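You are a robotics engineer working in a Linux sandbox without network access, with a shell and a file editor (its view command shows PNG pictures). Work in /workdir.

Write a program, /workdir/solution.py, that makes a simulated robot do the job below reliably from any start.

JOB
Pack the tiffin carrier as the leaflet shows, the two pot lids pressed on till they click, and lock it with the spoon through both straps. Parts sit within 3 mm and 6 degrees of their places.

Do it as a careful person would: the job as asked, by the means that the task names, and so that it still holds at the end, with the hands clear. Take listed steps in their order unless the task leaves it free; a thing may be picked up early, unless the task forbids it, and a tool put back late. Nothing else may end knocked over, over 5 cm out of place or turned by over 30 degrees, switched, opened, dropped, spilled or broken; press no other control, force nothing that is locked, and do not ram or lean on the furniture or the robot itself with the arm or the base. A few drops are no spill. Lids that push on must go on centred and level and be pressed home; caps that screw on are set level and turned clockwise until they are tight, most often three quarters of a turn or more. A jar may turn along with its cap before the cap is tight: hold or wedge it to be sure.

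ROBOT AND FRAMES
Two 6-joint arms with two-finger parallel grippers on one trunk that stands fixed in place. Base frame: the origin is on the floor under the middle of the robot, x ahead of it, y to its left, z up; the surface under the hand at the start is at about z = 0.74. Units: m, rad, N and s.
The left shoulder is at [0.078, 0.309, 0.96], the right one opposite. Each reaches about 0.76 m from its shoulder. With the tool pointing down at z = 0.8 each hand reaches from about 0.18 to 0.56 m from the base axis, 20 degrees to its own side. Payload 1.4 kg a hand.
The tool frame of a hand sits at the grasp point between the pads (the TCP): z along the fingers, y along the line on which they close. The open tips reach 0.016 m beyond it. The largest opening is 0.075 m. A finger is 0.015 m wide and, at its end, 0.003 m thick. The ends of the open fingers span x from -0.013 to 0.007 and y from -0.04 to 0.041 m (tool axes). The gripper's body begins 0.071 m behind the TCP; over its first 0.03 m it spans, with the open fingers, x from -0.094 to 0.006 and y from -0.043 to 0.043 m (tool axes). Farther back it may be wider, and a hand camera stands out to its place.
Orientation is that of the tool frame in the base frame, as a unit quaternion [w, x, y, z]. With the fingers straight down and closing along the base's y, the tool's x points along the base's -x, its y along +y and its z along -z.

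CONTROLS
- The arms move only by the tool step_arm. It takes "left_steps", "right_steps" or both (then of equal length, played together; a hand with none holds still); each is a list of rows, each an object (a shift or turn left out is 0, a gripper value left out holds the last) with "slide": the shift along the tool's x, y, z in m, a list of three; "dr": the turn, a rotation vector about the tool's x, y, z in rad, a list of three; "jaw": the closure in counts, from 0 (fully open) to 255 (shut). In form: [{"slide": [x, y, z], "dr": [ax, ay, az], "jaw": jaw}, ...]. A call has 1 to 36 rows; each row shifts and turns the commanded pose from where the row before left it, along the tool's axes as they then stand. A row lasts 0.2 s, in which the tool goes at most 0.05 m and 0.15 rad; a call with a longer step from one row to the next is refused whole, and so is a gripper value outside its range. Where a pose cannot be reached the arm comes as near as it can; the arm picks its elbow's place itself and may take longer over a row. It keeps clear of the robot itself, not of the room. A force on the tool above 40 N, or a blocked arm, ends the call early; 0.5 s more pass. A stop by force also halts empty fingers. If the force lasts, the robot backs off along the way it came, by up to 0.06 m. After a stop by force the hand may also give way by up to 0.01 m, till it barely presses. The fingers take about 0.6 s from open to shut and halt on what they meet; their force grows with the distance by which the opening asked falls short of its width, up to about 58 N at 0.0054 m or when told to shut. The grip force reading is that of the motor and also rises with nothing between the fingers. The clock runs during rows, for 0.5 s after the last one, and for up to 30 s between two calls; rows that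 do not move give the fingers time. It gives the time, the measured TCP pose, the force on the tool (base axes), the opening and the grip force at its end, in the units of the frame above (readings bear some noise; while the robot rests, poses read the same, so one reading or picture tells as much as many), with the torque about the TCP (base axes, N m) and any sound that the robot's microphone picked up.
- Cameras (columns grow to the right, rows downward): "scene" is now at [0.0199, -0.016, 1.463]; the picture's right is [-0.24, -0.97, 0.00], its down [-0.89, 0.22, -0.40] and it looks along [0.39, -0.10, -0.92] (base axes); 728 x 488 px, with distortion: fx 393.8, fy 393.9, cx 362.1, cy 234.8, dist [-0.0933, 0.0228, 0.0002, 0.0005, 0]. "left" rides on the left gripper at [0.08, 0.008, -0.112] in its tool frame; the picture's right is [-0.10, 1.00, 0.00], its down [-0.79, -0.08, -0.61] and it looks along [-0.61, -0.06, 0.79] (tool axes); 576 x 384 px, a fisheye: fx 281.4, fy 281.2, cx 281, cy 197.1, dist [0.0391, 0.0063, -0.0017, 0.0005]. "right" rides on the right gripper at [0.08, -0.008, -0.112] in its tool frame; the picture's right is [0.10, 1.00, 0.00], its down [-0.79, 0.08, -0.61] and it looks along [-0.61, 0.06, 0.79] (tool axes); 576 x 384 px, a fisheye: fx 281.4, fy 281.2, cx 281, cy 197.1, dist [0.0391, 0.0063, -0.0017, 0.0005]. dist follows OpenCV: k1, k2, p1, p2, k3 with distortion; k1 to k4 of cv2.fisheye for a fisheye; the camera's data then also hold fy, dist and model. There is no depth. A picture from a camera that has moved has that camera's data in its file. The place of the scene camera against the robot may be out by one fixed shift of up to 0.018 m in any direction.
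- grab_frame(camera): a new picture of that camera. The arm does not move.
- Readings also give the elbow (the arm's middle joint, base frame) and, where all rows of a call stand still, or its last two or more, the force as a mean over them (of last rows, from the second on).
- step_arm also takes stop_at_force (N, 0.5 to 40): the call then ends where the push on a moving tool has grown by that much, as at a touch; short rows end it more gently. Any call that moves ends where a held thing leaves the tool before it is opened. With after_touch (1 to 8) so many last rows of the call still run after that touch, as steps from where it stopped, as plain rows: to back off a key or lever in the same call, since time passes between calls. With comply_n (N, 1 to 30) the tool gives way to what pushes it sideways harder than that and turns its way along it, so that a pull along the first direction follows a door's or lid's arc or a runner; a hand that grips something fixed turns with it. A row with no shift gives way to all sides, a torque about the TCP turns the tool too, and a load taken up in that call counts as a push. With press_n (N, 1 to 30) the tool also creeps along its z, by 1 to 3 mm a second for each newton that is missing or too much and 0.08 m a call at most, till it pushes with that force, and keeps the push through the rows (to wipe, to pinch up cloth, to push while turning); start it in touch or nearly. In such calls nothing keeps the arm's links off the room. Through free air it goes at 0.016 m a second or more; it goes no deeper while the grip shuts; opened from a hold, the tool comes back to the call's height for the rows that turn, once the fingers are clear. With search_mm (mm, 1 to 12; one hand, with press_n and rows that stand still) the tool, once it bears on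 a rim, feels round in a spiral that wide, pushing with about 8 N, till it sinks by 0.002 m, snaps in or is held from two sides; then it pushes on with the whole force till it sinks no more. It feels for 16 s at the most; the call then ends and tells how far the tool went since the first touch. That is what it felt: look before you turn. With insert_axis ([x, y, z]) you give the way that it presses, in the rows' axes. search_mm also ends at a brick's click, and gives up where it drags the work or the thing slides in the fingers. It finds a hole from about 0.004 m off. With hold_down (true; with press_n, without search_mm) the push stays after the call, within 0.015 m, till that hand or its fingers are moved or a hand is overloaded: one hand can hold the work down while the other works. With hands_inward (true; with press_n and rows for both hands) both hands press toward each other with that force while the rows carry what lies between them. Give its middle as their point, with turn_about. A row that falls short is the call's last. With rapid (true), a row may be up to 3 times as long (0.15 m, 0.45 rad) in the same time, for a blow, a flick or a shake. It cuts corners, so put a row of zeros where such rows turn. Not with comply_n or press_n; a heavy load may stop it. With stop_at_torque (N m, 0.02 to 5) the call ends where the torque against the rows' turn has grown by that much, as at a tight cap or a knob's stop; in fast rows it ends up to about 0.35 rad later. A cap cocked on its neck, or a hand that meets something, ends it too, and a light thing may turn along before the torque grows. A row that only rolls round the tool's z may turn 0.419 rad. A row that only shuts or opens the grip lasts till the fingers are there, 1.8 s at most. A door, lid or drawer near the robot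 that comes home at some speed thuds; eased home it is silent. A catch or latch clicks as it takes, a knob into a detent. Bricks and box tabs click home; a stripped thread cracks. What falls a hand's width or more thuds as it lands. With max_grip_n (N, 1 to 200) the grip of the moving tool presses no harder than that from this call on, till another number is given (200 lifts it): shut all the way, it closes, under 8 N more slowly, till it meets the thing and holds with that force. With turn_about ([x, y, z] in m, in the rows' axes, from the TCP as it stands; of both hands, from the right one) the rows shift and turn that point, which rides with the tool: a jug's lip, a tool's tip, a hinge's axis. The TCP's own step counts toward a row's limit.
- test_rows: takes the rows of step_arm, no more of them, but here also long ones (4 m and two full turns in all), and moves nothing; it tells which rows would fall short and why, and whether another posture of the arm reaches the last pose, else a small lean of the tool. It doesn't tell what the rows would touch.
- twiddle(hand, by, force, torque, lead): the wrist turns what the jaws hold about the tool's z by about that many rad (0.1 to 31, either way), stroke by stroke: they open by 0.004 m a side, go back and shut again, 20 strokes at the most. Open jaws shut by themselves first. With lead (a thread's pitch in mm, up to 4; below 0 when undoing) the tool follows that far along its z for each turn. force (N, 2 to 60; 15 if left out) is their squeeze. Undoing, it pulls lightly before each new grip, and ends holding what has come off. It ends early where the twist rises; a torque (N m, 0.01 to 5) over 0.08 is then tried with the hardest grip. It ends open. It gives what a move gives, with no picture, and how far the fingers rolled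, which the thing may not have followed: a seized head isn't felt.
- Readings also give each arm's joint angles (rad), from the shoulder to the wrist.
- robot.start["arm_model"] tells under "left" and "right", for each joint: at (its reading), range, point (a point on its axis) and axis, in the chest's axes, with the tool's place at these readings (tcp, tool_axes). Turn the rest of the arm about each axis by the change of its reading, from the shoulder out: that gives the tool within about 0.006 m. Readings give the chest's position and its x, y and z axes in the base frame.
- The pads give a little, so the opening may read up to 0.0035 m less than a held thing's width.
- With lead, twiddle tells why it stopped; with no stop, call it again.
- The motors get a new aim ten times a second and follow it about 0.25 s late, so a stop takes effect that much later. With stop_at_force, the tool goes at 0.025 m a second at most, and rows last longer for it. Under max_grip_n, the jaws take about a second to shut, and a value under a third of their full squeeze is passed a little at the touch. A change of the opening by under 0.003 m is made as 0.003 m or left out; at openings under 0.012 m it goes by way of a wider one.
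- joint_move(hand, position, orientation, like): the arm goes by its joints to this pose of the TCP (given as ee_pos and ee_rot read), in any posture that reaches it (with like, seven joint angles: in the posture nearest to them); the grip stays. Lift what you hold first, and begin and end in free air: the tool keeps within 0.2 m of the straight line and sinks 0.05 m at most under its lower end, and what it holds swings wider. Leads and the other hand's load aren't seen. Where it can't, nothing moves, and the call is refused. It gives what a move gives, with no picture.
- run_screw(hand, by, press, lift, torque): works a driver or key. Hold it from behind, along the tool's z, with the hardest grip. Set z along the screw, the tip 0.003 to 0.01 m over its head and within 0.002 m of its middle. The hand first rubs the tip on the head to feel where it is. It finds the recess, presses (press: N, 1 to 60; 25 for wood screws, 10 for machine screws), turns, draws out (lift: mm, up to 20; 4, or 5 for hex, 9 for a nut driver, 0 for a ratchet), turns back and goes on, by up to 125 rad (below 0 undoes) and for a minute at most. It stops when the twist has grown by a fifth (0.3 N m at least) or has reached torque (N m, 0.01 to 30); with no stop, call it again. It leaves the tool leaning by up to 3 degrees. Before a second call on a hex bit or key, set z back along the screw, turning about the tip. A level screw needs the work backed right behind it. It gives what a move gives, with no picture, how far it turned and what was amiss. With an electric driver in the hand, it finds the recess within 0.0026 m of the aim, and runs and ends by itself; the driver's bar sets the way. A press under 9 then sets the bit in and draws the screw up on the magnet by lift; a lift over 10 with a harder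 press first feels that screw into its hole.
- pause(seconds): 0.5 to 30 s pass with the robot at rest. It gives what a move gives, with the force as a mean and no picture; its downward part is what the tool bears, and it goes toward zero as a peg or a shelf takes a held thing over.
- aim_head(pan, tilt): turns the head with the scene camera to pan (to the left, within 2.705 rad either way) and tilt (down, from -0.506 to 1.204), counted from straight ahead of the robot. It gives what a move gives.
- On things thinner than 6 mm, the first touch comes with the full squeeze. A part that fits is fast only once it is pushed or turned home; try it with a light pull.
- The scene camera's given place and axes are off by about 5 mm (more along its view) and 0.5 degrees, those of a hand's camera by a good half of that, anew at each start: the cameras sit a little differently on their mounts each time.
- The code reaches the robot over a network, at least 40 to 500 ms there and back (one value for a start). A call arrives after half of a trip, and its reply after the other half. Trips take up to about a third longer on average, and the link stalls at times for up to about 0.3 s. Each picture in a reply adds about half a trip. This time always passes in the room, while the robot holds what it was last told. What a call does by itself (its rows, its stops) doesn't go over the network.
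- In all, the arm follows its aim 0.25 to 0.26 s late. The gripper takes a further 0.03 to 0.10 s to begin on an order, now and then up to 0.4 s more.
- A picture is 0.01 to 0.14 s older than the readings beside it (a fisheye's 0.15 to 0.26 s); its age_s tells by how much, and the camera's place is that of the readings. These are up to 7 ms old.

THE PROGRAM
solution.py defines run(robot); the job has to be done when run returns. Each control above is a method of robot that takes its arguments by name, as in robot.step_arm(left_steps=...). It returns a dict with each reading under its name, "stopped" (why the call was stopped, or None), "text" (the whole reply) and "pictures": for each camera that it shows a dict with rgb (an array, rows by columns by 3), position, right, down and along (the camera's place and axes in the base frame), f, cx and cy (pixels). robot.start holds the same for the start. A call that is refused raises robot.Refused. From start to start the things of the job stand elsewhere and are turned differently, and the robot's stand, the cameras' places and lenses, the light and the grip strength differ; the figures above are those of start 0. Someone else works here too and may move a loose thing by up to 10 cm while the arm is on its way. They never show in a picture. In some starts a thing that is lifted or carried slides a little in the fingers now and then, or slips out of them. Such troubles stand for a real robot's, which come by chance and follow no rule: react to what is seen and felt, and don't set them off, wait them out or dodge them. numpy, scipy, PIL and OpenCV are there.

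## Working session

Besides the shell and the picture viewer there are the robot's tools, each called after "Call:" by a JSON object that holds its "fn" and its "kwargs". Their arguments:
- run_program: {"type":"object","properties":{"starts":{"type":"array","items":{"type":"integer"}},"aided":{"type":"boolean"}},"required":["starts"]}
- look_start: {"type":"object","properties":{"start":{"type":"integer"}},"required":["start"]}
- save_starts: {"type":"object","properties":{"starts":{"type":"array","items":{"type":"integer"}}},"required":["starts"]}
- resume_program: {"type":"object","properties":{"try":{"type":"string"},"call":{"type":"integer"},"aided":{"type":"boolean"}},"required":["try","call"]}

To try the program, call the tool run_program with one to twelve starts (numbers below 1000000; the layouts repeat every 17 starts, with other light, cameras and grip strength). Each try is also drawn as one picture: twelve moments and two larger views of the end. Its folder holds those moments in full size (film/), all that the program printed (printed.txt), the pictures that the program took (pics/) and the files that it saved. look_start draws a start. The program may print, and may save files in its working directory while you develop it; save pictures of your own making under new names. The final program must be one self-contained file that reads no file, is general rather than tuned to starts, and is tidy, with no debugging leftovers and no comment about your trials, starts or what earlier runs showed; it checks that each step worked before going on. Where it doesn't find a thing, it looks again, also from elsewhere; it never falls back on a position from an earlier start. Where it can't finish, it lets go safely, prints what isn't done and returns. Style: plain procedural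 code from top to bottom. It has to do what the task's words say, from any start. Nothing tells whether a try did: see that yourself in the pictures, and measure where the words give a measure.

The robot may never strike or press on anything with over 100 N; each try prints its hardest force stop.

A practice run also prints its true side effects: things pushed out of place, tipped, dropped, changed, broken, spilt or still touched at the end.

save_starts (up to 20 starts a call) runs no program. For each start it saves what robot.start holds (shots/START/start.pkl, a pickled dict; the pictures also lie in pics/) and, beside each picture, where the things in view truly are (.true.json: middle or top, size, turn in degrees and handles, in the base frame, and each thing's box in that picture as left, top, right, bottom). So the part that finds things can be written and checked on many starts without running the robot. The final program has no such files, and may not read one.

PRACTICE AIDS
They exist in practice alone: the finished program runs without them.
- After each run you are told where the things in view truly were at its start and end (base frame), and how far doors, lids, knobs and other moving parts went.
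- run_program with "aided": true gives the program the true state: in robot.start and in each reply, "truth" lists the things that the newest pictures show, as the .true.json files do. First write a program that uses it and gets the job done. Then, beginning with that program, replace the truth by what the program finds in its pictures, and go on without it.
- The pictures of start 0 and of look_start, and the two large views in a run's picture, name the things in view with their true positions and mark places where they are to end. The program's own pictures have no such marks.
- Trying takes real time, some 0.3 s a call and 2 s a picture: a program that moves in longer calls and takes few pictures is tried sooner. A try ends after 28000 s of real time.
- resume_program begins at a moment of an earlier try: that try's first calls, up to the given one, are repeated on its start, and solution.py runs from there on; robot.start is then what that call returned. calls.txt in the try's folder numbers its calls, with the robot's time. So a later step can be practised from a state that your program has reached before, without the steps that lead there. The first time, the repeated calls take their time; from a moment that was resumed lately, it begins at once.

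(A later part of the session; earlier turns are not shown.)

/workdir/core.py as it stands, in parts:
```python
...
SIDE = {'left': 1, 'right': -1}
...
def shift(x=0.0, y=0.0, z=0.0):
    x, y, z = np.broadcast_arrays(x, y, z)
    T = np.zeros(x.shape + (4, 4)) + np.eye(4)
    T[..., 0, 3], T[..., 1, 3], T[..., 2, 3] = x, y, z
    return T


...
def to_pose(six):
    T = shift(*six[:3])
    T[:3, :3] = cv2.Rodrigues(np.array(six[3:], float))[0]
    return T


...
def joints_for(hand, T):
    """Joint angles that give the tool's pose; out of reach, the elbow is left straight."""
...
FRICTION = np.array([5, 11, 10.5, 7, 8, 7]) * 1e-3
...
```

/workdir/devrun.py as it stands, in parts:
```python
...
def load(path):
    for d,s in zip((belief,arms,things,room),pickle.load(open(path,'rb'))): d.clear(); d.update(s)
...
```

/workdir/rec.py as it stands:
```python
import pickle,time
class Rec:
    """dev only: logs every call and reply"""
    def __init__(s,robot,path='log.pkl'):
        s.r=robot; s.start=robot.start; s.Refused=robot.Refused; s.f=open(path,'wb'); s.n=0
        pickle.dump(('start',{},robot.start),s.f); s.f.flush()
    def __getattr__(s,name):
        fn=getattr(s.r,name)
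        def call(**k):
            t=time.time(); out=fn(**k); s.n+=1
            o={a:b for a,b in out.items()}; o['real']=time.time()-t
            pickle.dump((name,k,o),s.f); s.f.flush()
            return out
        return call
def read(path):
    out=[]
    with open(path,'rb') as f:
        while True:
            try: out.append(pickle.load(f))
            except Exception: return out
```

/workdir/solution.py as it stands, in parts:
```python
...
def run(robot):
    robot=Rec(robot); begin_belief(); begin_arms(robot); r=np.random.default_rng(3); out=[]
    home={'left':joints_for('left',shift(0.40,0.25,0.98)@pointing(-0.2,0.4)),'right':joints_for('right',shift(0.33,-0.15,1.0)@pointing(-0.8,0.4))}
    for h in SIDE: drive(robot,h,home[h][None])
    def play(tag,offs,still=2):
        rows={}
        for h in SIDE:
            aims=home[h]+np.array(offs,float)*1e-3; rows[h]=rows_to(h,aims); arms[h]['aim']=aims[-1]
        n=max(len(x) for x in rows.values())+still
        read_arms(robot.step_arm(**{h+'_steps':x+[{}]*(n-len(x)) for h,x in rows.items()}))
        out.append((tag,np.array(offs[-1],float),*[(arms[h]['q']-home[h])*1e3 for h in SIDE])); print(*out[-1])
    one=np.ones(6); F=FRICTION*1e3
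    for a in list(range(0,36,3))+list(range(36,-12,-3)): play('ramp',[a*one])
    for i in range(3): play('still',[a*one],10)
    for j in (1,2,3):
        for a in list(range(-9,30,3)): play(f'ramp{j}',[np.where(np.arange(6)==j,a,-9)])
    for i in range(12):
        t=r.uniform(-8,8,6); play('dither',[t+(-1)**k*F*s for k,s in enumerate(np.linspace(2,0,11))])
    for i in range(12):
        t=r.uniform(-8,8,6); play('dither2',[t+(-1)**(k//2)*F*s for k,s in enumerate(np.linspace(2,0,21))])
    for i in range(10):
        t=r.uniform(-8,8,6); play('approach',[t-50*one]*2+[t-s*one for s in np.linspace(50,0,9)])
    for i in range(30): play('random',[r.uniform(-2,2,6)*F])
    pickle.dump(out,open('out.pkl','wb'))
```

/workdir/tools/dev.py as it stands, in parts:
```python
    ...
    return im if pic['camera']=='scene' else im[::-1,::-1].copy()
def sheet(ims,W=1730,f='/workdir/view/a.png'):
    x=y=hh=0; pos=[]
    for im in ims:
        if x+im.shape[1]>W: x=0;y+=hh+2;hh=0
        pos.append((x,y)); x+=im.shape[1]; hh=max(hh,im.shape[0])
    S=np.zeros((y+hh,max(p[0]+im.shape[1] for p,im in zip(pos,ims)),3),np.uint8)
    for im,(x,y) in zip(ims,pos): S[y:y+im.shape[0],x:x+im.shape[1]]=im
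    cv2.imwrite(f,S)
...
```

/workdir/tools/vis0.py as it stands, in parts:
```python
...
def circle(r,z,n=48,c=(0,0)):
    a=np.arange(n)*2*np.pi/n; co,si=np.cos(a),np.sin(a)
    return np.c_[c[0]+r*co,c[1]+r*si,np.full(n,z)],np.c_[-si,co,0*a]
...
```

```bash
cd /workdir; python - <<'EOF'
import pickle,numpy as np,cv2
o=pickle.load(open('runs/010_start12/out.pkl','rb'))
A=np.array([x[1] for x in o]);W=12
im=np.full((6*190,len(o)*W+20,3),255,np.uint8)
for j in range(6):
    y=lambda v:int(j*190+110-v*2.4)
    for g in (-20,-10,0,10,20,30): cv2.line(im,(0,y(g)),(im.shape[1],y(g)),(220,220,220) if g else (150,150,150),1)
    for k,c in ((1,(0,0,0)),(2,(0,0,255)),(3,(255,0,0))):
        P=np.array([(10+i*W,y(x[k][j])) for i,x in enumerate(o)]); cv2.polylines(im,[P],False,c,1,cv2.LINE_AA)
        for p in P: cv2.circle(im,tuple(p),2,c,-1)
for i,x in enumerate(o):
    if i==0 or x[0]!=o[i-1][0]: cv2.putText(im,x[0],(10+i*W,12),0,0.45,(0,120,0),1); cv2.line(im,(4+i*W,0),(4+i*W,len(im)),(0,180,0),1)
cv2.imwrite('view/a.png',im)
np.set_printoptions(precision=1,suppress=True)
for t in ('dither','dither2','approach'):
    for k in (2,3):
        E=np.array([x[k]-x[1] for x in o if x[0]==t]); print(t,k,E.mean(0),E.std(0))
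EOF
```

```text
dither 2 [-2.2  4.4 -1.3  0.3  0.4 -0.7] [2.2 1.9 2.4 3.  2.5 2.8]
dither 3 [-2.1  0.1  1.5  0.8  1.9  2. ] [1.7 1.9 2.4 2.  0.8 2.1]
dither2 2 [-3.9  1.7  5.3 -0.9 -1.6 -2. ] [2.  2.3 3.  1.8 2.  2.1]
dither2 3 [-2.9  2.2 -3.1  5.3 -0.8 -1.1] [1.4 2.2 2.9 3.3 1.6 2.7]
approach 2 [-10.1 -12.3   0.4  -7.7 -12.  -10.7] [2.4 2.2 3.4 1.7 3.2 3. ]
approach 3 [ -9.4  -5.2 -14.2   1.5 -11.8  -8. ] [1.6 1.9 2.5 1.5 2.7 2.4]
```

View /workdir/view/a.png

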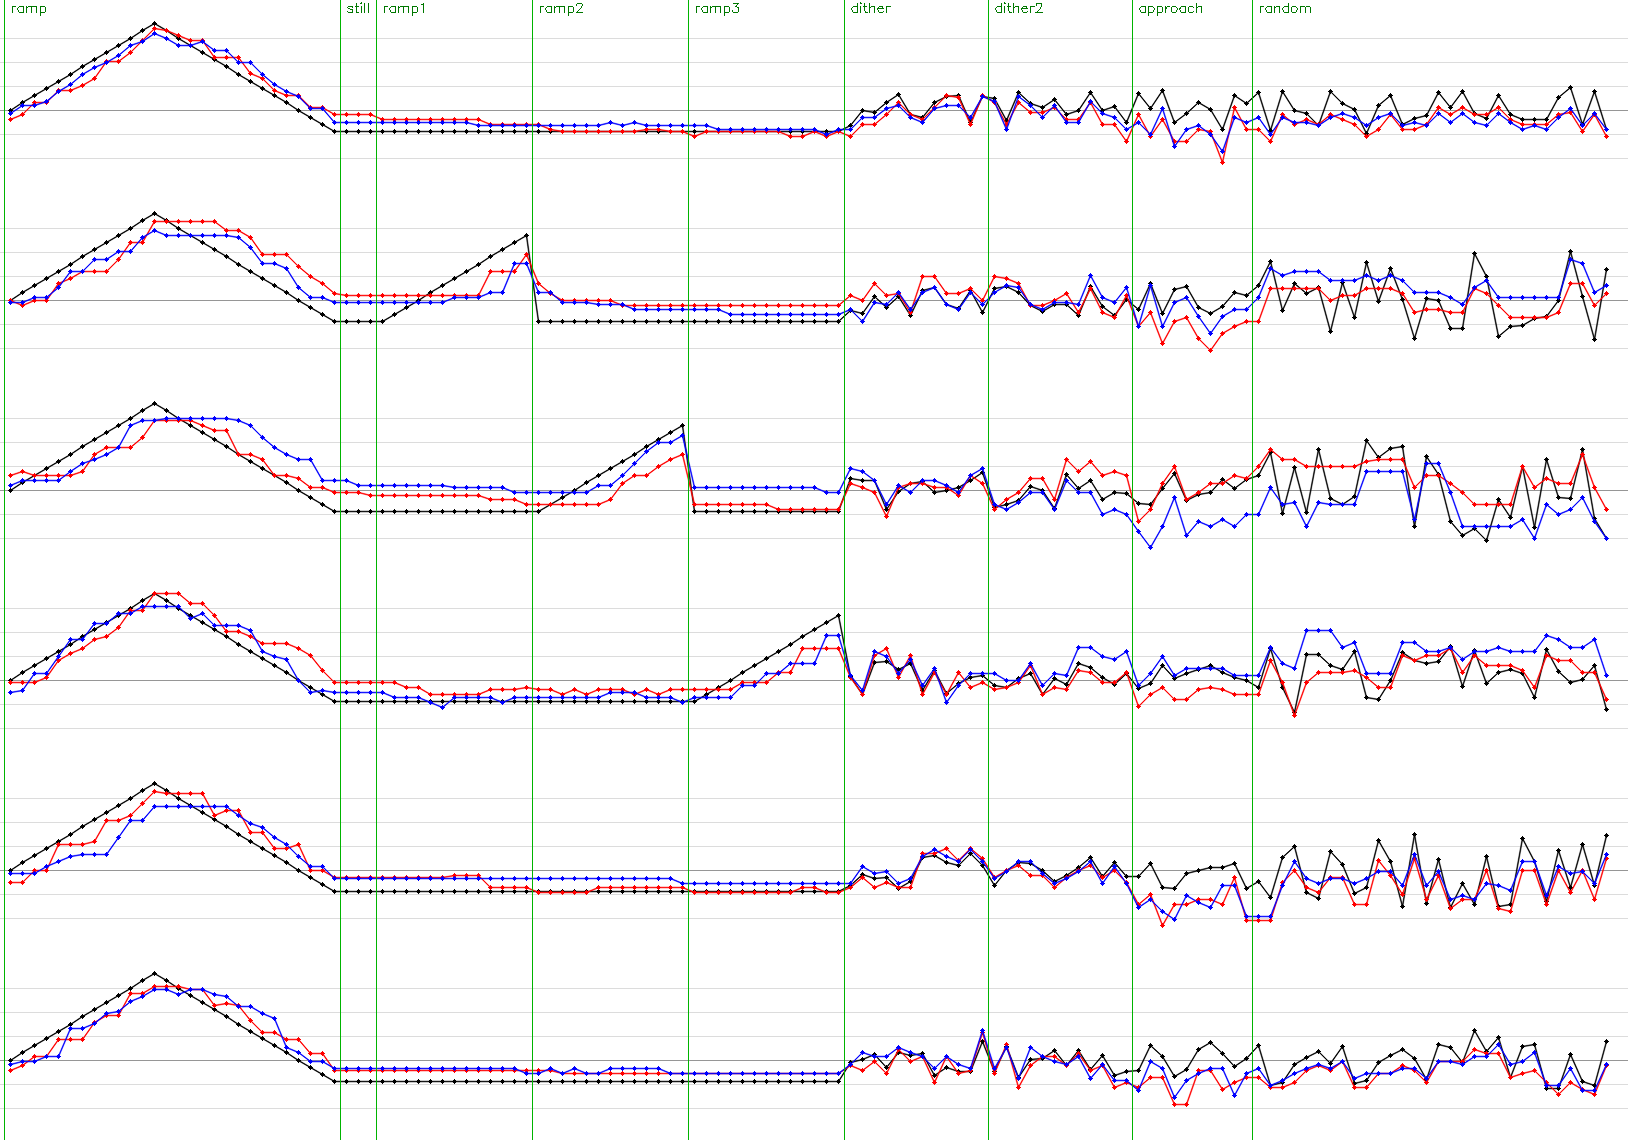

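```bash
cd /workdir/tools; cat > s2.py <<'EOF'
from dev import *
from scipy.optimize import minimize
def series(run,upto=9999):
    L=read(f'/workdir/runs/{run}/log.pkl'); aim={}; S={h:[] for h in SIDE}
    for i,(n,k,o) in enumerate(L[:upto]):
        hs=[]
        if n=='joint_move':
            T=shift(*k['position']); T[:3,:3]=Rotation.from_quat(np.roll(k['orientation'],-1)).as_matrix(); aim[k['hand']]=T; hs=[(k['hand'],0)]
        if n=='step_arm':
            for h in SIDE:
                if h+'_steps' not in k or h not in aim: continue
                m=0
                for r in k[h+'_steps']: aim[h]=aim[h]@to_pose(list(r.get('slide',[0,0,0]))+list(r.get('dr',[0,0,0]))); m+=bool(r.get('slide'))
                hs.append((h,m))
        for h,m in hs: S[h].append((m,joints_for(h,aim[h])*1e3,np.delete(o[h+'_joint angles'],2)*1e3))
    return S
if __name__=='__main__':
  D=[s for r in ('010_start12','005_start12','005_start29') for s in series(r).values()]
  def err(p,j,D):
    d,g,dec=p; E=[]
    for S in D:
        b=0
        for (m0,a0,q0),(m,a,q) in zip(S,S[1:]):
            if m!=1 or np.abs(a-a0).max()>70: b*=0.8; continue
            b*=dec; pred=np.clip(q0[j],a[j]-b-d,a[j]-b+d); e=q[j]-pred; b-=g*e
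            if pred!=q0[j] or abs(e)>1: E.append(e)
    return np.array(E)
  for j in range(6):
    for nm,DD in (('all',D),('l',D[0::2]),('r',D[1::2])):
      r=minimize(lambda p:(err(p,j,DD)**2).sum(),[FRICTION[j]*1e3,0.4,0.95],method='Nelder-Mead'); E=err(r.x,j,DD); print(j,nm,r.x,len(E),E.std().round(2),end=' | ')
    print()
EOF
python s2.py
```

```text
0 all [4.89 0.44 0.9 ] 280 2.16 | 0 l [4.08 0.46 0.94] 131 2.25 | 0 r [5.18 0.51 0.88] 151 2.02 | 
1 all [11.8   0.73  0.93] 198 2.51 | 1 l [10.81  0.39  0.81] 87 2.47 | 1 r [11.92  0.76  0.97] 108 2.48 | 
2 all [9.65 0.7  0.93] 257 2.78 | 2 l [10.08  0.62  0.95] 118 2.69 | 2 r [8.72 0.85 0.89] 165 2.56 | 
3 all [5.79 0.79 0.94] 246 2.56 | 3 l [5.91 0.82 0.74] 121 2.36 | 3 r [5.64 0.72 0.98] 126 2.66 | 
4 all [6.54 0.29 0.96] 180 2.51 | 4 l [5.58 0.11 1.03] 86 2.65 | 4 r [8.19 0.33 0.9 ] 70 2.23 | 
5 all [5.49 0.58 0.9 ] 241 2.26 | 5 l [5.65 0.5  0.83] 106 2.2 | 5 r [6.48 0.41 0.97] 129 2.29 | 
```

```bash
cd /workdir && ls && wc -l src/*.py tools/*.py devrun.py
```

```text
__pycache__
build.sh
core.py
devrun.py
lib0.py
pics
plan6.py
rec.py
runs
shots
solution.py
src
start0
tools
view
  176 src/p1_math.py
  210 src/p2_models.py
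  395 src/p3_filter.py
  194 src/p4_plan.py
  146 src/p5_move.py
   56 tools/cal0.py
   29 tools/cal1.py
   14 tools/cal12.py
   38 tools/cal2.py
   35 tools/cal3.py
   49 tools/dev.py
   58 tools/exp_move1.py
   25 tools/f1.py
   26 tools/f2.py
    4 tools/f3.py
   26 tools/fake.py
   17 tools/fing.py
   23 tools/kin.py
   16 tools/mont.py
   51 tools/rect.py
   18 tools/rect2.py
    7 tools/rect3.py
   17 tools/s1.py
   31 tools/s2.py
   28 tools/servo0.py
   17 tools/t1.py
   35 tools/t2.py
   24 tools/t3.py
   23 tools/t4.py
    8 tools/t5.py
   26 tools/t6.py
   10 tools/tab.py
   11 tools/tab2.py
   49 tools/vis0.py
   34 devrun.py
 1926 total
```

```bash
cd /workdir && cat src/p1_math.py src/p2_models.py
```

```text
"""Pack a tiffin carrier with two soft arms.

The leaflet's order: frame, rice tier, inner lid, curry tier, inner lid, chapati tier, inner lid,
empty tier, two pots, their lids, top lid, handle, spoon.

One Kalman filter holds the pose of every part and the errors of the arms and cameras; each picture
updates it by fitting the parts' outlines. Grasps and paths are searched against a model of the
hands. Poses are 4x4 matrices in metres; the shapes of parts and hands are given in millimetres.
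"""
import itertools

import cv2
import numpy as np
from scipy.sparse.csgraph import dijkstra
from scipy.spatial import ConvexHull
from scipy.spatial.transform import Rotation

MM = 0.001
DEG = np.pi / 180
TABLE = 0.74
SIDE = {'left': 1, 'right': -1}
OTHER = {'left': 'right', 'right': 'left'}
rng = np.random.default_rng(0)


class Trouble(Exception):
    """A step that did not work out."""


# ---------------------------------------------------------------- poses

def shift(x=0.0, y=0.0, z=0.0):
    x, y, z = np.broadcast_arrays(x, y, z)
    T = np.zeros(x.shape + (4, 4)) + np.eye(4)
    T[..., 0, 3], T[..., 1, 3], T[..., 2, 3] = x, y, z
    return T


def turn(axis, angle):
    i, j = {'x': (1, 2), 'y': (2, 0), 'z': (0, 1)}[axis]
    T = np.zeros(np.shape(angle) + (4, 4)) + np.eye(4)
    T[..., i, i] = T[..., j, j] = np.cos(angle)
    T[..., j, i] = np.sin(angle)
    T[..., i, j] = -np.sin(angle)
    return T


def inverse(T):
    out = np.zeros_like(T)
    out[..., :3, :3] = np.swapaxes(T[..., :3, :3], -1, -2)
    out[..., :3, 3] = -(out[..., :3, :3] @ T[..., :3, 3:])[..., 0]
    out[..., 3, 3] = 1
    return out


def apply(T, points):
    return points @ np.swapaxes(T[..., :3, :3], -1, -2) + T[..., None, :3, 3]


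def to_pose(six):
    T = shift(*six[:3])
    T[:3, :3] = cv2.Rodrigues(np.array(six[3:], float))[0]
    return T


def to_six(T):
    return np.concatenate([T[..., :3, 3], Rotation.from_matrix(T[..., :3, :3]).as_rotvec()], -1)


def adjoint(T):
    """Carries a small motion (shift, turn) from the axes of T to the axes that T is given in."""
    A = np.zeros((6, 6))
    A[:3, :3] = A[3:, 3:] = T[:3, :3]
    A[:3, 3:] = np.cross(T[:3, 3], T[:3, :3].T).T
    return A


def heading(T):
    return np.arctan2(T[..., 1, 0], T[..., 0, 0])


def tilt(T):
    return np.arccos(np.clip(T[..., 2, 2], -1, 1))


def upright(T):
    return shift(*T[:3, 3]) @ turn('z', heading(T))


def wrap(angle, period=2 * np.pi):
    return (angle + period / 2) % period - period / 2


def unit(v):
    return v / (np.linalg.norm(v, axis=-1, keepdims=True) + 1e-12)


def grid(*axes):
    return [g.ravel() for g in np.meshgrid(*axes, indexing='ij')]


# ---------------------------------------------------------------- the arms' geometry

DOWN = np.diag([-1.0, 1.0, -1.0, 1.0])
SHOULDER = {hand: shift(0.06, 0.3 * side, 0.96) for hand, side in SIDE.items()}
UPPER, FORE, CRANK, WRIST = 0.264, np.hypot(0.245, 0.06), np.arctan2(0.06, 0.245), 0.074
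TOOL = shift(-0.044, 0, -0.1663) @ DOWN
MOUNT = {'left': to_pose([0.08, 0.008, -0.112, -0.4967, -0.5478, 1.6014]),
         'right': to_pose([0.08, -0.008, -0.112, -0.5337, -0.4841, 1.4151])}
LOWEST = np.array([-2.0, -1.2, CRANK + 0.1, -1.535, 0.035, -2.059])
HIGHEST = np.array([2.0, 2.05, 3.05, 1.535, 3.106, 2.059])
LINK_MASSES = [(1, 1.3, (0, 0, 0.132)), (2, 1.0, (0.13, 0, 0.05)), (3, 0.45, (0, 0, -0.05)),
               (4, 0.35, (0, 0, -0.03)), (5, 0.75, (-0.02, 0, -0.08))]


def links(hand, q):
    """The frames of the six joints and of the tool, for one or many sets of joint angles."""
    side, square = SIDE[hand], np.pi / 2
    q = np.moveaxis(q, -1, 0)
    steps = [SHOULDER[hand] @ turn('z', -side * q[0]),
             shift(0.02) @ turn('y', q[1]),
             shift(z=UPPER) @ turn('y', q[2] - square),
             shift(0.245, 0, 0.06) @ turn('y', q[3] - square),
             shift(z=-WRIST) @ turn('x', side * (q[4] - square)),
             turn('z', side * q[5]), TOOL]
    return list(itertools.accumulate(steps, np.matmul))


def joint_twists(hand, frames):
    """The motion (shift at the origin, turn) that each joint gives the tool, one row a joint."""
    signs = np.array([-SIDE[hand], 1, 1, 1, SIDE[hand], SIDE[hand]])[:, None]
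    axes = signs * np.stack([F[..., :3, i] for F, i in zip(frames, (2, 1, 1, 1, 0, 2))], -2)
    points = np.stack([F[..., :3, 3] for F in frames[:6]], -2)
    return np.concatenate([np.cross(points, axes), axes], -1)


def torques(twists, point, force):
    wrench = np.concatenate([np.broadcast_to(force, point.shape), np.cross(point, force)], -1)
    return (twists @ wrench[..., None])[..., 0]


def own_weight(frames, twists):
    total = 0
    for link, mass, middle in LINK_MASSES:
        point = apply(frames[link], np.array([middle]))[..., 0, :]
        total = total + torques(twists, point, (0, 0, -9.81 * mass)) * (np.arange(6) <= link)
    return total


def joints_for(hand, T):
    """Joint angles that give the tool's pose; out of reach, the elbow is left straight."""
    side = SIDE[hand]
    wrist = inverse(SHOULDER[hand]) @ T @ inverse(TOOL)
    swing = np.arctan2(wrist[..., 1, 3], wrist[..., 0, 3])
    local = turn('z', -swing) @ wrist
    along = -local[..., :3, 2]
    aside = np.arcsin(np.clip(along[..., 1], -1, 1))
    pitch = np.arctan2(along[..., 0], along[..., 2]) % (2 * np.pi)
    out = local[..., 0, 3] - 0.02 - WRIST * np.sin(pitch)
    up = local[..., 2, 3] - WRIST * np.cos(pitch)
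    bend = np.arccos(np.clip((out ** 2 + up ** 2 - UPPER ** 2 - FORE ** 2) / (2 * UPPER * FORE), -1, 1))
    lift = np.arctan2(out, up) - np.arctan2(FORE * np.sin(bend), UPPER + FORE * np.cos(bend))
    roll = heading(turn('x', -aside) @ turn('y', np.pi - pitch) @ local)
    return np.stack([-side * swing, lift, bend + CRANK, pitch - lift - bend - CRANK,
                     np.pi / 2 + side * aside, side * roll], -1)


def joint_room(q):
    return np.minimum(q - LOWEST, HIGHEST - q).min(-1)


def pointing(yaw, lean):
    """The tool leaning from straight down toward the heading yaw, its closing line level."""
    return turn('z', yaw) @ turn('y', -lean) @ DOWN


# ---------------------------------------------------------------- shapes
# An outline is a list of edge samples, one row each: place, tangent, normal of the face that it
# bounds, the way out of that face, the colour (r, g, b) by which the face exceeds what lies beyond
# it (zeros: unknown), whether it shows only as a silhouette, whether it has to be there, and the
# pixels by which blur moves it outward.

STEEL, DARK, ANY = (1, 0, 0), (-0.45, -0.55, -0.7), (0, 0, 0)
RED, GREEN = (0.8, -0.6, -0.05), (-0.2, 0.82, -0.5)
UP = np.array([0.0, 0.0, 1.0])


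def edge(place, tangent, face, outward, colour, silhouette=False, needed=True, blur=0.0):
    columns = [np.broadcast_to(c, place.shape) for c in (place * MM, tangent, face, outward, colour)]
    return np.hstack(columns + [np.tile([silhouette, needed, blur], (len(place), 1))])


def spokes(count):
    angle = (np.arange(count) + 0.5) * 2 * np.pi / count
    return np.c_[np.cos(angle), np.sin(angle), 0 * angle]


def circle_edge(radius, z, colour, y=0, hole=False, **flags):
    out = spokes(int(np.clip(1.4 * radius, 20, 80)))
    return edge(out * radius + (0, y, z), np.cross(UP, out), UP, -out if hole else out, colour, **flags)


def foot_edge(radius, z, colour, **flags):
    out = spokes(int(np.clip(1.4 * radius, 20, 80)))
    return edge(out * radius + (0, 0, z), np.cross(UP, out), out, -UP, colour, **flags)


def flank_edges(radius, heights, colour, **flags):
    """The two sides of an upright cylinder, wherever it is seen from."""
    out = np.repeat(spokes(36), len(heights), 0)
    place = out * radius + np.tile(heights, 36)[:, None] * UP
    before, after = apply(turn('z', -5 * DEG), out), apply(turn('z', 5 * DEG), out)
    return np.vstack([edge(place, UP, a, b, colour, True, **flags) for a, b in ((before, after), (after, before))])


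def line_edge(start, end, count, face, outward, colour, **flags):
    start, end = np.array(start, float), np.array(end, float)
    place = start + (np.arange(count)[:, None] + 0.5) / count * (end - start)
    return edge(place, unit(end - start), face, unit(np.array(outward, float)), colour, **flags)


def polygon_edges(corners, z, colour, gap, **flags):
    """A level face: corners counter-clockwise for its outline, clockwise for a hole in it."""
    parts = []
    for a, b in zip(corners, corners[1:]):
        count = max(1, round(np.hypot(b[0] - a[0], b[1] - a[1]) / gap))
        parts.append(line_edge((*a, z), (*b, z), count, UP, (b[1] - a[1], a[0] - b[0], 0), colour, **flags))
    return np.vstack(parts)


def moved(edges, T):
    out = edges.copy()
    out[:, :3] = apply(T, edges[:, :3])
    out[:, 3:12] = (edges[:, 3:12].reshape(-1, 3) @ T[:3, :3].T).reshape(-1, 9)
    return out


def both_ends(edges):
    return np.vstack([edges, moved(edges, turn('z', np.pi))])


def both_sides(edges):
    return np.vstack([edges, moved(edges, np.diag([1.0, -1.0, 1.0, 1.0]))])


def ring_points(radius, heights, gap=9):
    out = spokes(max(8, int(2 * np.pi * radius / gap)))
    return np.vstack([out * radius + (0, 0, z) for z in heights]) * MM


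def block_points(xs, ys, zs):
    return np.column_stack(grid(xs, ys, zs)) * MM


def tier_shape(empty):
    lug = polygon_edges([(57.5, 10.3), (65.5, 10.3), (65.5, 11.7), (57.5, 11.7)], 48, STEEL, 3, needed=False, blur=0.9)
    return dict(edges=[circle_edge(55.75, 50.7, STEEL, blur=0.73), both_ends(both_sides(lug)),
                       flank_edges(56.2, (12, 20, 28, 36, 44), ANY, needed=False)],
                walls=[(55, 2, 50)], discs=[(55, 3 if empty else 30)], radius=67, height=51,
                points=[ring_points(56, (51, 28), 7), block_points((-65, 65), (-11, 11), (47,))], girth=60,
                hold=(0, 55.2, 44), around=(-12, 0, 12), facings=(0, 180), thickness=2, spare=9, mass=0.15 if empty else 0.3, period=np.pi)


def frame_shape():
    strap = []
    for x, face in ((62, (1, 0, 0)), (59, (-1, 0, 0))):
        side = line_edge((x, 8, 15), (x, 8, 218), 24, face, (0, 1, 0), ANY, silhouette=True, needed=False)
        flat = line_edge((x, 8, 15), (x, 8, 218), 24, (0, 1, 0), face, ANY, silhouette=True, needed=False)
        bevel = line_edge((x, 8, 220), (x, 2.5, 228), 3, face, (0, 0.82, 0.57), ANY, silhouette=True, needed=False)
        strap += [both_ends(both_sides(part)) for part in (side, flat, bevel)]
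    heights = np.r_[np.arange(12, 222, 11), 225]
    return dict(edges=[circle_edge(61.8, 3.3, STEEL, blur=0.23)] + strap, discs=[(56, 8)], radius=62, height=228,
                boxes=[((59.3, -7.5, 3), (61.7, 7.5, 221)), ((-61.7, -7.5, 3), (-59.3, 7.5, 221))],
                points=[ring_points(60, (6,)), block_points((-60.5, 60.5), (-8, 8), heights)],
                girth=62, hold=(60.5, 0, 150), facings=(90, -90), thickness=3, spare=9, mass=0.25, period=np.pi)


def inner_lid_shape():
    return dict(edges=[circle_edge(52.2, 2.4, STEEL, blur=-0.15), circle_edge(8.9, 13.1, DARK, silhouette=True, blur=-0.35),
                       flank_edges(8.9, (5, 8.5, 12), DARK, blur=-0.15), foot_edge(8.9, 2.4, DARK)],
                walls=[(7.3, 2, 14.5)], discs=[(51, 1.5), (7.3, 14.5)], radius=52, height=15,
                points=[ring_points(50, (2,), 20), ring_points(8, (14,))],
                girth=52, hold=(0, 0, 12), thickness=18, spare=8, mass=0.04)


def top_lid_shape():
    return dict(edges=[circle_edge(56.1, 8.7, STEEL, blur=0.1), circle_edge(19.2, 20.3, ANY, needed=False),
                       flank_edges(19.2, (13, 17), ANY, needed=False)],
                walls=[(18.8, 9, 20.5)], discs=[(56, 8), (18.8, 20.5)], radius=57, height=21,
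                points=[ring_points(56, (9,), 15), ring_points(19.5, (21,))],
                girth=57, hold=(0, 0, 18.5), thickness=38, spare=7, mass=0.08)


def cup_shape(radius, height, colour, hold, mass):
    return dict(edges=[circle_edge(radius, height - 0.6, colour, silhouette=True, blur=-0.15),
                       flank_edges(radius, np.linspace(2, height - 2, height // 4 + 1), colour, blur=-0.2),
                       foot_edge(radius, 0, colour, needed=False, blur=-0.5)],
                walls=[(radius - 0.7, 0.5, height - 0.5)], discs=[(radius - 0.7, height - 0.5)],
                radius=radius, height=height, points=[ring_points(radius, (height,), 7), block_points([0], [0], [height])],
                girth=radius, hold=(0, 0, hold), thickness=2 * radius, spare=5, mass=mass)


def handle_shape():
    lying = shift(z=41 * MM) @ turn('y', np.pi / 2)
    plate = polygon_edges([(0, -15), (69, -15), (69, 15), (0, 15)], 3.4, STEEL, 5, blur=0.1)
    slot = polygon_edges([(57.7, -9), (57.7, 9), (63.2, 9), (63.2, -9), (57.7, -9)], 3.3, STEEL, 5, needed=False)
    return dict(edges=[both_ends(plate), both_ends(slot),
                       moved(flank_edges(7.5, np.linspace(-30, 30, 9), DARK, needed=False), lying),
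                       both_ends(moved(circle_edge(7.5, 35, DARK, needed=False), lying))],
                boxes=[((-68, -14, 0), (68, 14, 2.3)), ((-34, -5, 37), (34, 5, 47))], radius=71, height=49,
                points=[block_points(np.linspace(-69, 69, 11), (-15, 15), (3,)),
                        block_points(np.linspace(-35, 35, 7), (-5, 5), (47,))],
                girth=18, hold=(0, 0, 37), thickness=15, spare=8, mass=0.08, period=np.pi)


def spoon_shape():
    angle = np.linspace(-160, 160, 25) * DEG
    bowl = list(zip(71.5 + 21 * np.cos(angle), 14 * np.sin(angle)))
    shaft = [(50, 4), (-85, 4), (-92.5, 2), (-92.5, -2), (-85, -4), (50, -4)]
    return dict(edges=[polygon_edges(bowl, 6, STEEL, 5, blur=0.1), polygon_edges(shaft, 6, STEEL, 4, blur=0.3)],
                boxes=[((-90, -3, 4), (55, 3, 5.3)), ((57, -9, 3), (86, 9, 5.3))], radius=93, height=6,
                points=[block_points(np.linspace(-92, 92, 15), (0,), (6,)), block_points((71,), (-14, 14), (6,))],
                girth=14, hold=(71.5, 0, 2), facings=(0, 180), thickness=28, spare=7, mass=0.025, period=2 * np.pi)


def finger_edges(hand):
    """The outline of the open fingers, as the hand's own camera sees it."""
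    outer_path = [(7, 11), (7, -11), (7, -16), (7, -34), (7, -51), (7, -54), (7, -60)]
    inner_path = [(-9, 12), (-14, 7), (-20, 0), (-34, -15), (-48, -26)]
    parts = []
    for side, (outer, inner, tip) in zip((SIDE[hand], -SIDE[hand]), FINGER_OUTLINE):
        for path, ys, outward in ((outer_path, outer, side), (inner_path, inner, -side)):
            corners = [np.array((x, side * y, z)) for (x, z), y in zip(path, ys)]
            parts += [line_edge(a, b, int(abs(a[2] - b[2]) / 3), (1, 0, 0), (0, outward, 0), DARK)
                      for a, b in zip(corners, corners[1:])]
        parts.append(line_edge((5, side * 39, tip), (5, side * 37.5, tip), 2, (1, 0, 0), UP, DARK))
    return np.vstack(parts)


FINGER_OUTLINE = [((40.4, 44.2, 45.7, 53.4, 60.2, 60.3, 60.4), (37.9, 38.0, 38.0, 39.0, 40.4), 16.3),
                  ((40.3, 44.2, 45.8, 53.4, 60.5, 62.0, 62.2), (38.1, 38.1, 38.2, 39.3, 41.1), 16.3)]
TIERS = ('rice tier', 'curry tier', 'chapati tier', 'empty tier')
INNER_LIDS = ('inner lid 1', 'inner lid 2', 'inner lid 3')
SHAPES = {'frame': frame_shape(), 'top lid': top_lid_shape(), 'handle': handle_shape(), 'spoon': spoon_shape(),
          'red pot': cup_shape(20.3, 26, RED, 22, 0.035), 'green pot': cup_shape(20.3, 26, GREEN, 22, 0.035),
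          'red lid': cup_shape(22.85, 11, RED, 10, 0.006), 'green lid': cup_shape(22.85, 11, GREEN, 10, 0.006),
          **{name: tier_shape(name == 'empty tier') for name in TIERS},
          **{name: inner_lid_shape() for name in INNER_LIDS}}
SHAPES = {name: dict(shape, edges=np.vstack(shape['edges']), points=np.vstack(shape['points']))
          for name, shape in SHAPES.items()}


def convex(corners):
    """A convex piece: its bounding planes, and points along its edges."""
    corners = np.array(corners, float)
    planes = np.unique(ConvexHull(corners).equations.round(6), axis=0)
    between = np.array([a + (b - a) * f for a, b in itertools.combinations(corners, 2) for f in (0.33, 0.67)])
    return dict(planes=planes, corners=corners, outline=np.vstack([corners, between]))


def finger_pieces(side):
    sections = [(16, -6, 2.5), (-12, -31, 7), (-30, -53, 15), (-45, -92, 22), (-68, -96, 27)]
    return [convex([(x * MM, side * y * MM, z * MM) for z, back, thick in pair for x in (back, 7) for y in (0, thick)])
            for pair in zip(sections, sections[1:])]


FINGERS = {side: finger_pieces(side) for side in (1, -1)}
PALM = convex(block_points((-96, 7), (-43, 43), (-84, -60)))


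def hand_pieces(width):
    """The convex pieces of a gripper, each with its shift along the closing line."""
    return [(PALM, 0.0)] + [(piece, side * width / 2) for side in FINGERS for piece in FINGERS[side]]


def arm_rods(hand, frames):
    """The rest of an arm as rods with round ends: their starts, their ends and their radii."""
    eye = 8 * SIDE[hand]
    rods = [(1, (0, 0, 0), (0, 0, 264), 45), (2, (0, 0, 0), (40, 0, 55), 45), (2, (40, 0, 55), (245, 0, 60), 38),
            (3, (0, 0, 0), (62, 0, -74), 36), (3, (45, 0, -74), (68, 0, -74), 41),
            (6, (-44, 0, -90), (-44, 0, -180), 30), (6, (-82, 0, -88), (-60, 0, -88), 19),
            (6, (-15, 0, -118), (80, eye, -118), 5), (6, (87, eye, -118), (88, eye, -118), 18)]
    ends = np.stack([apply(frames[link], np.array([a, b]) * MM) for link, a, b, _ in rods], -3)
    return ends[..., 0, :], ends[..., 1, :], np.array([rod[3] for rod in rods]) * MM
```

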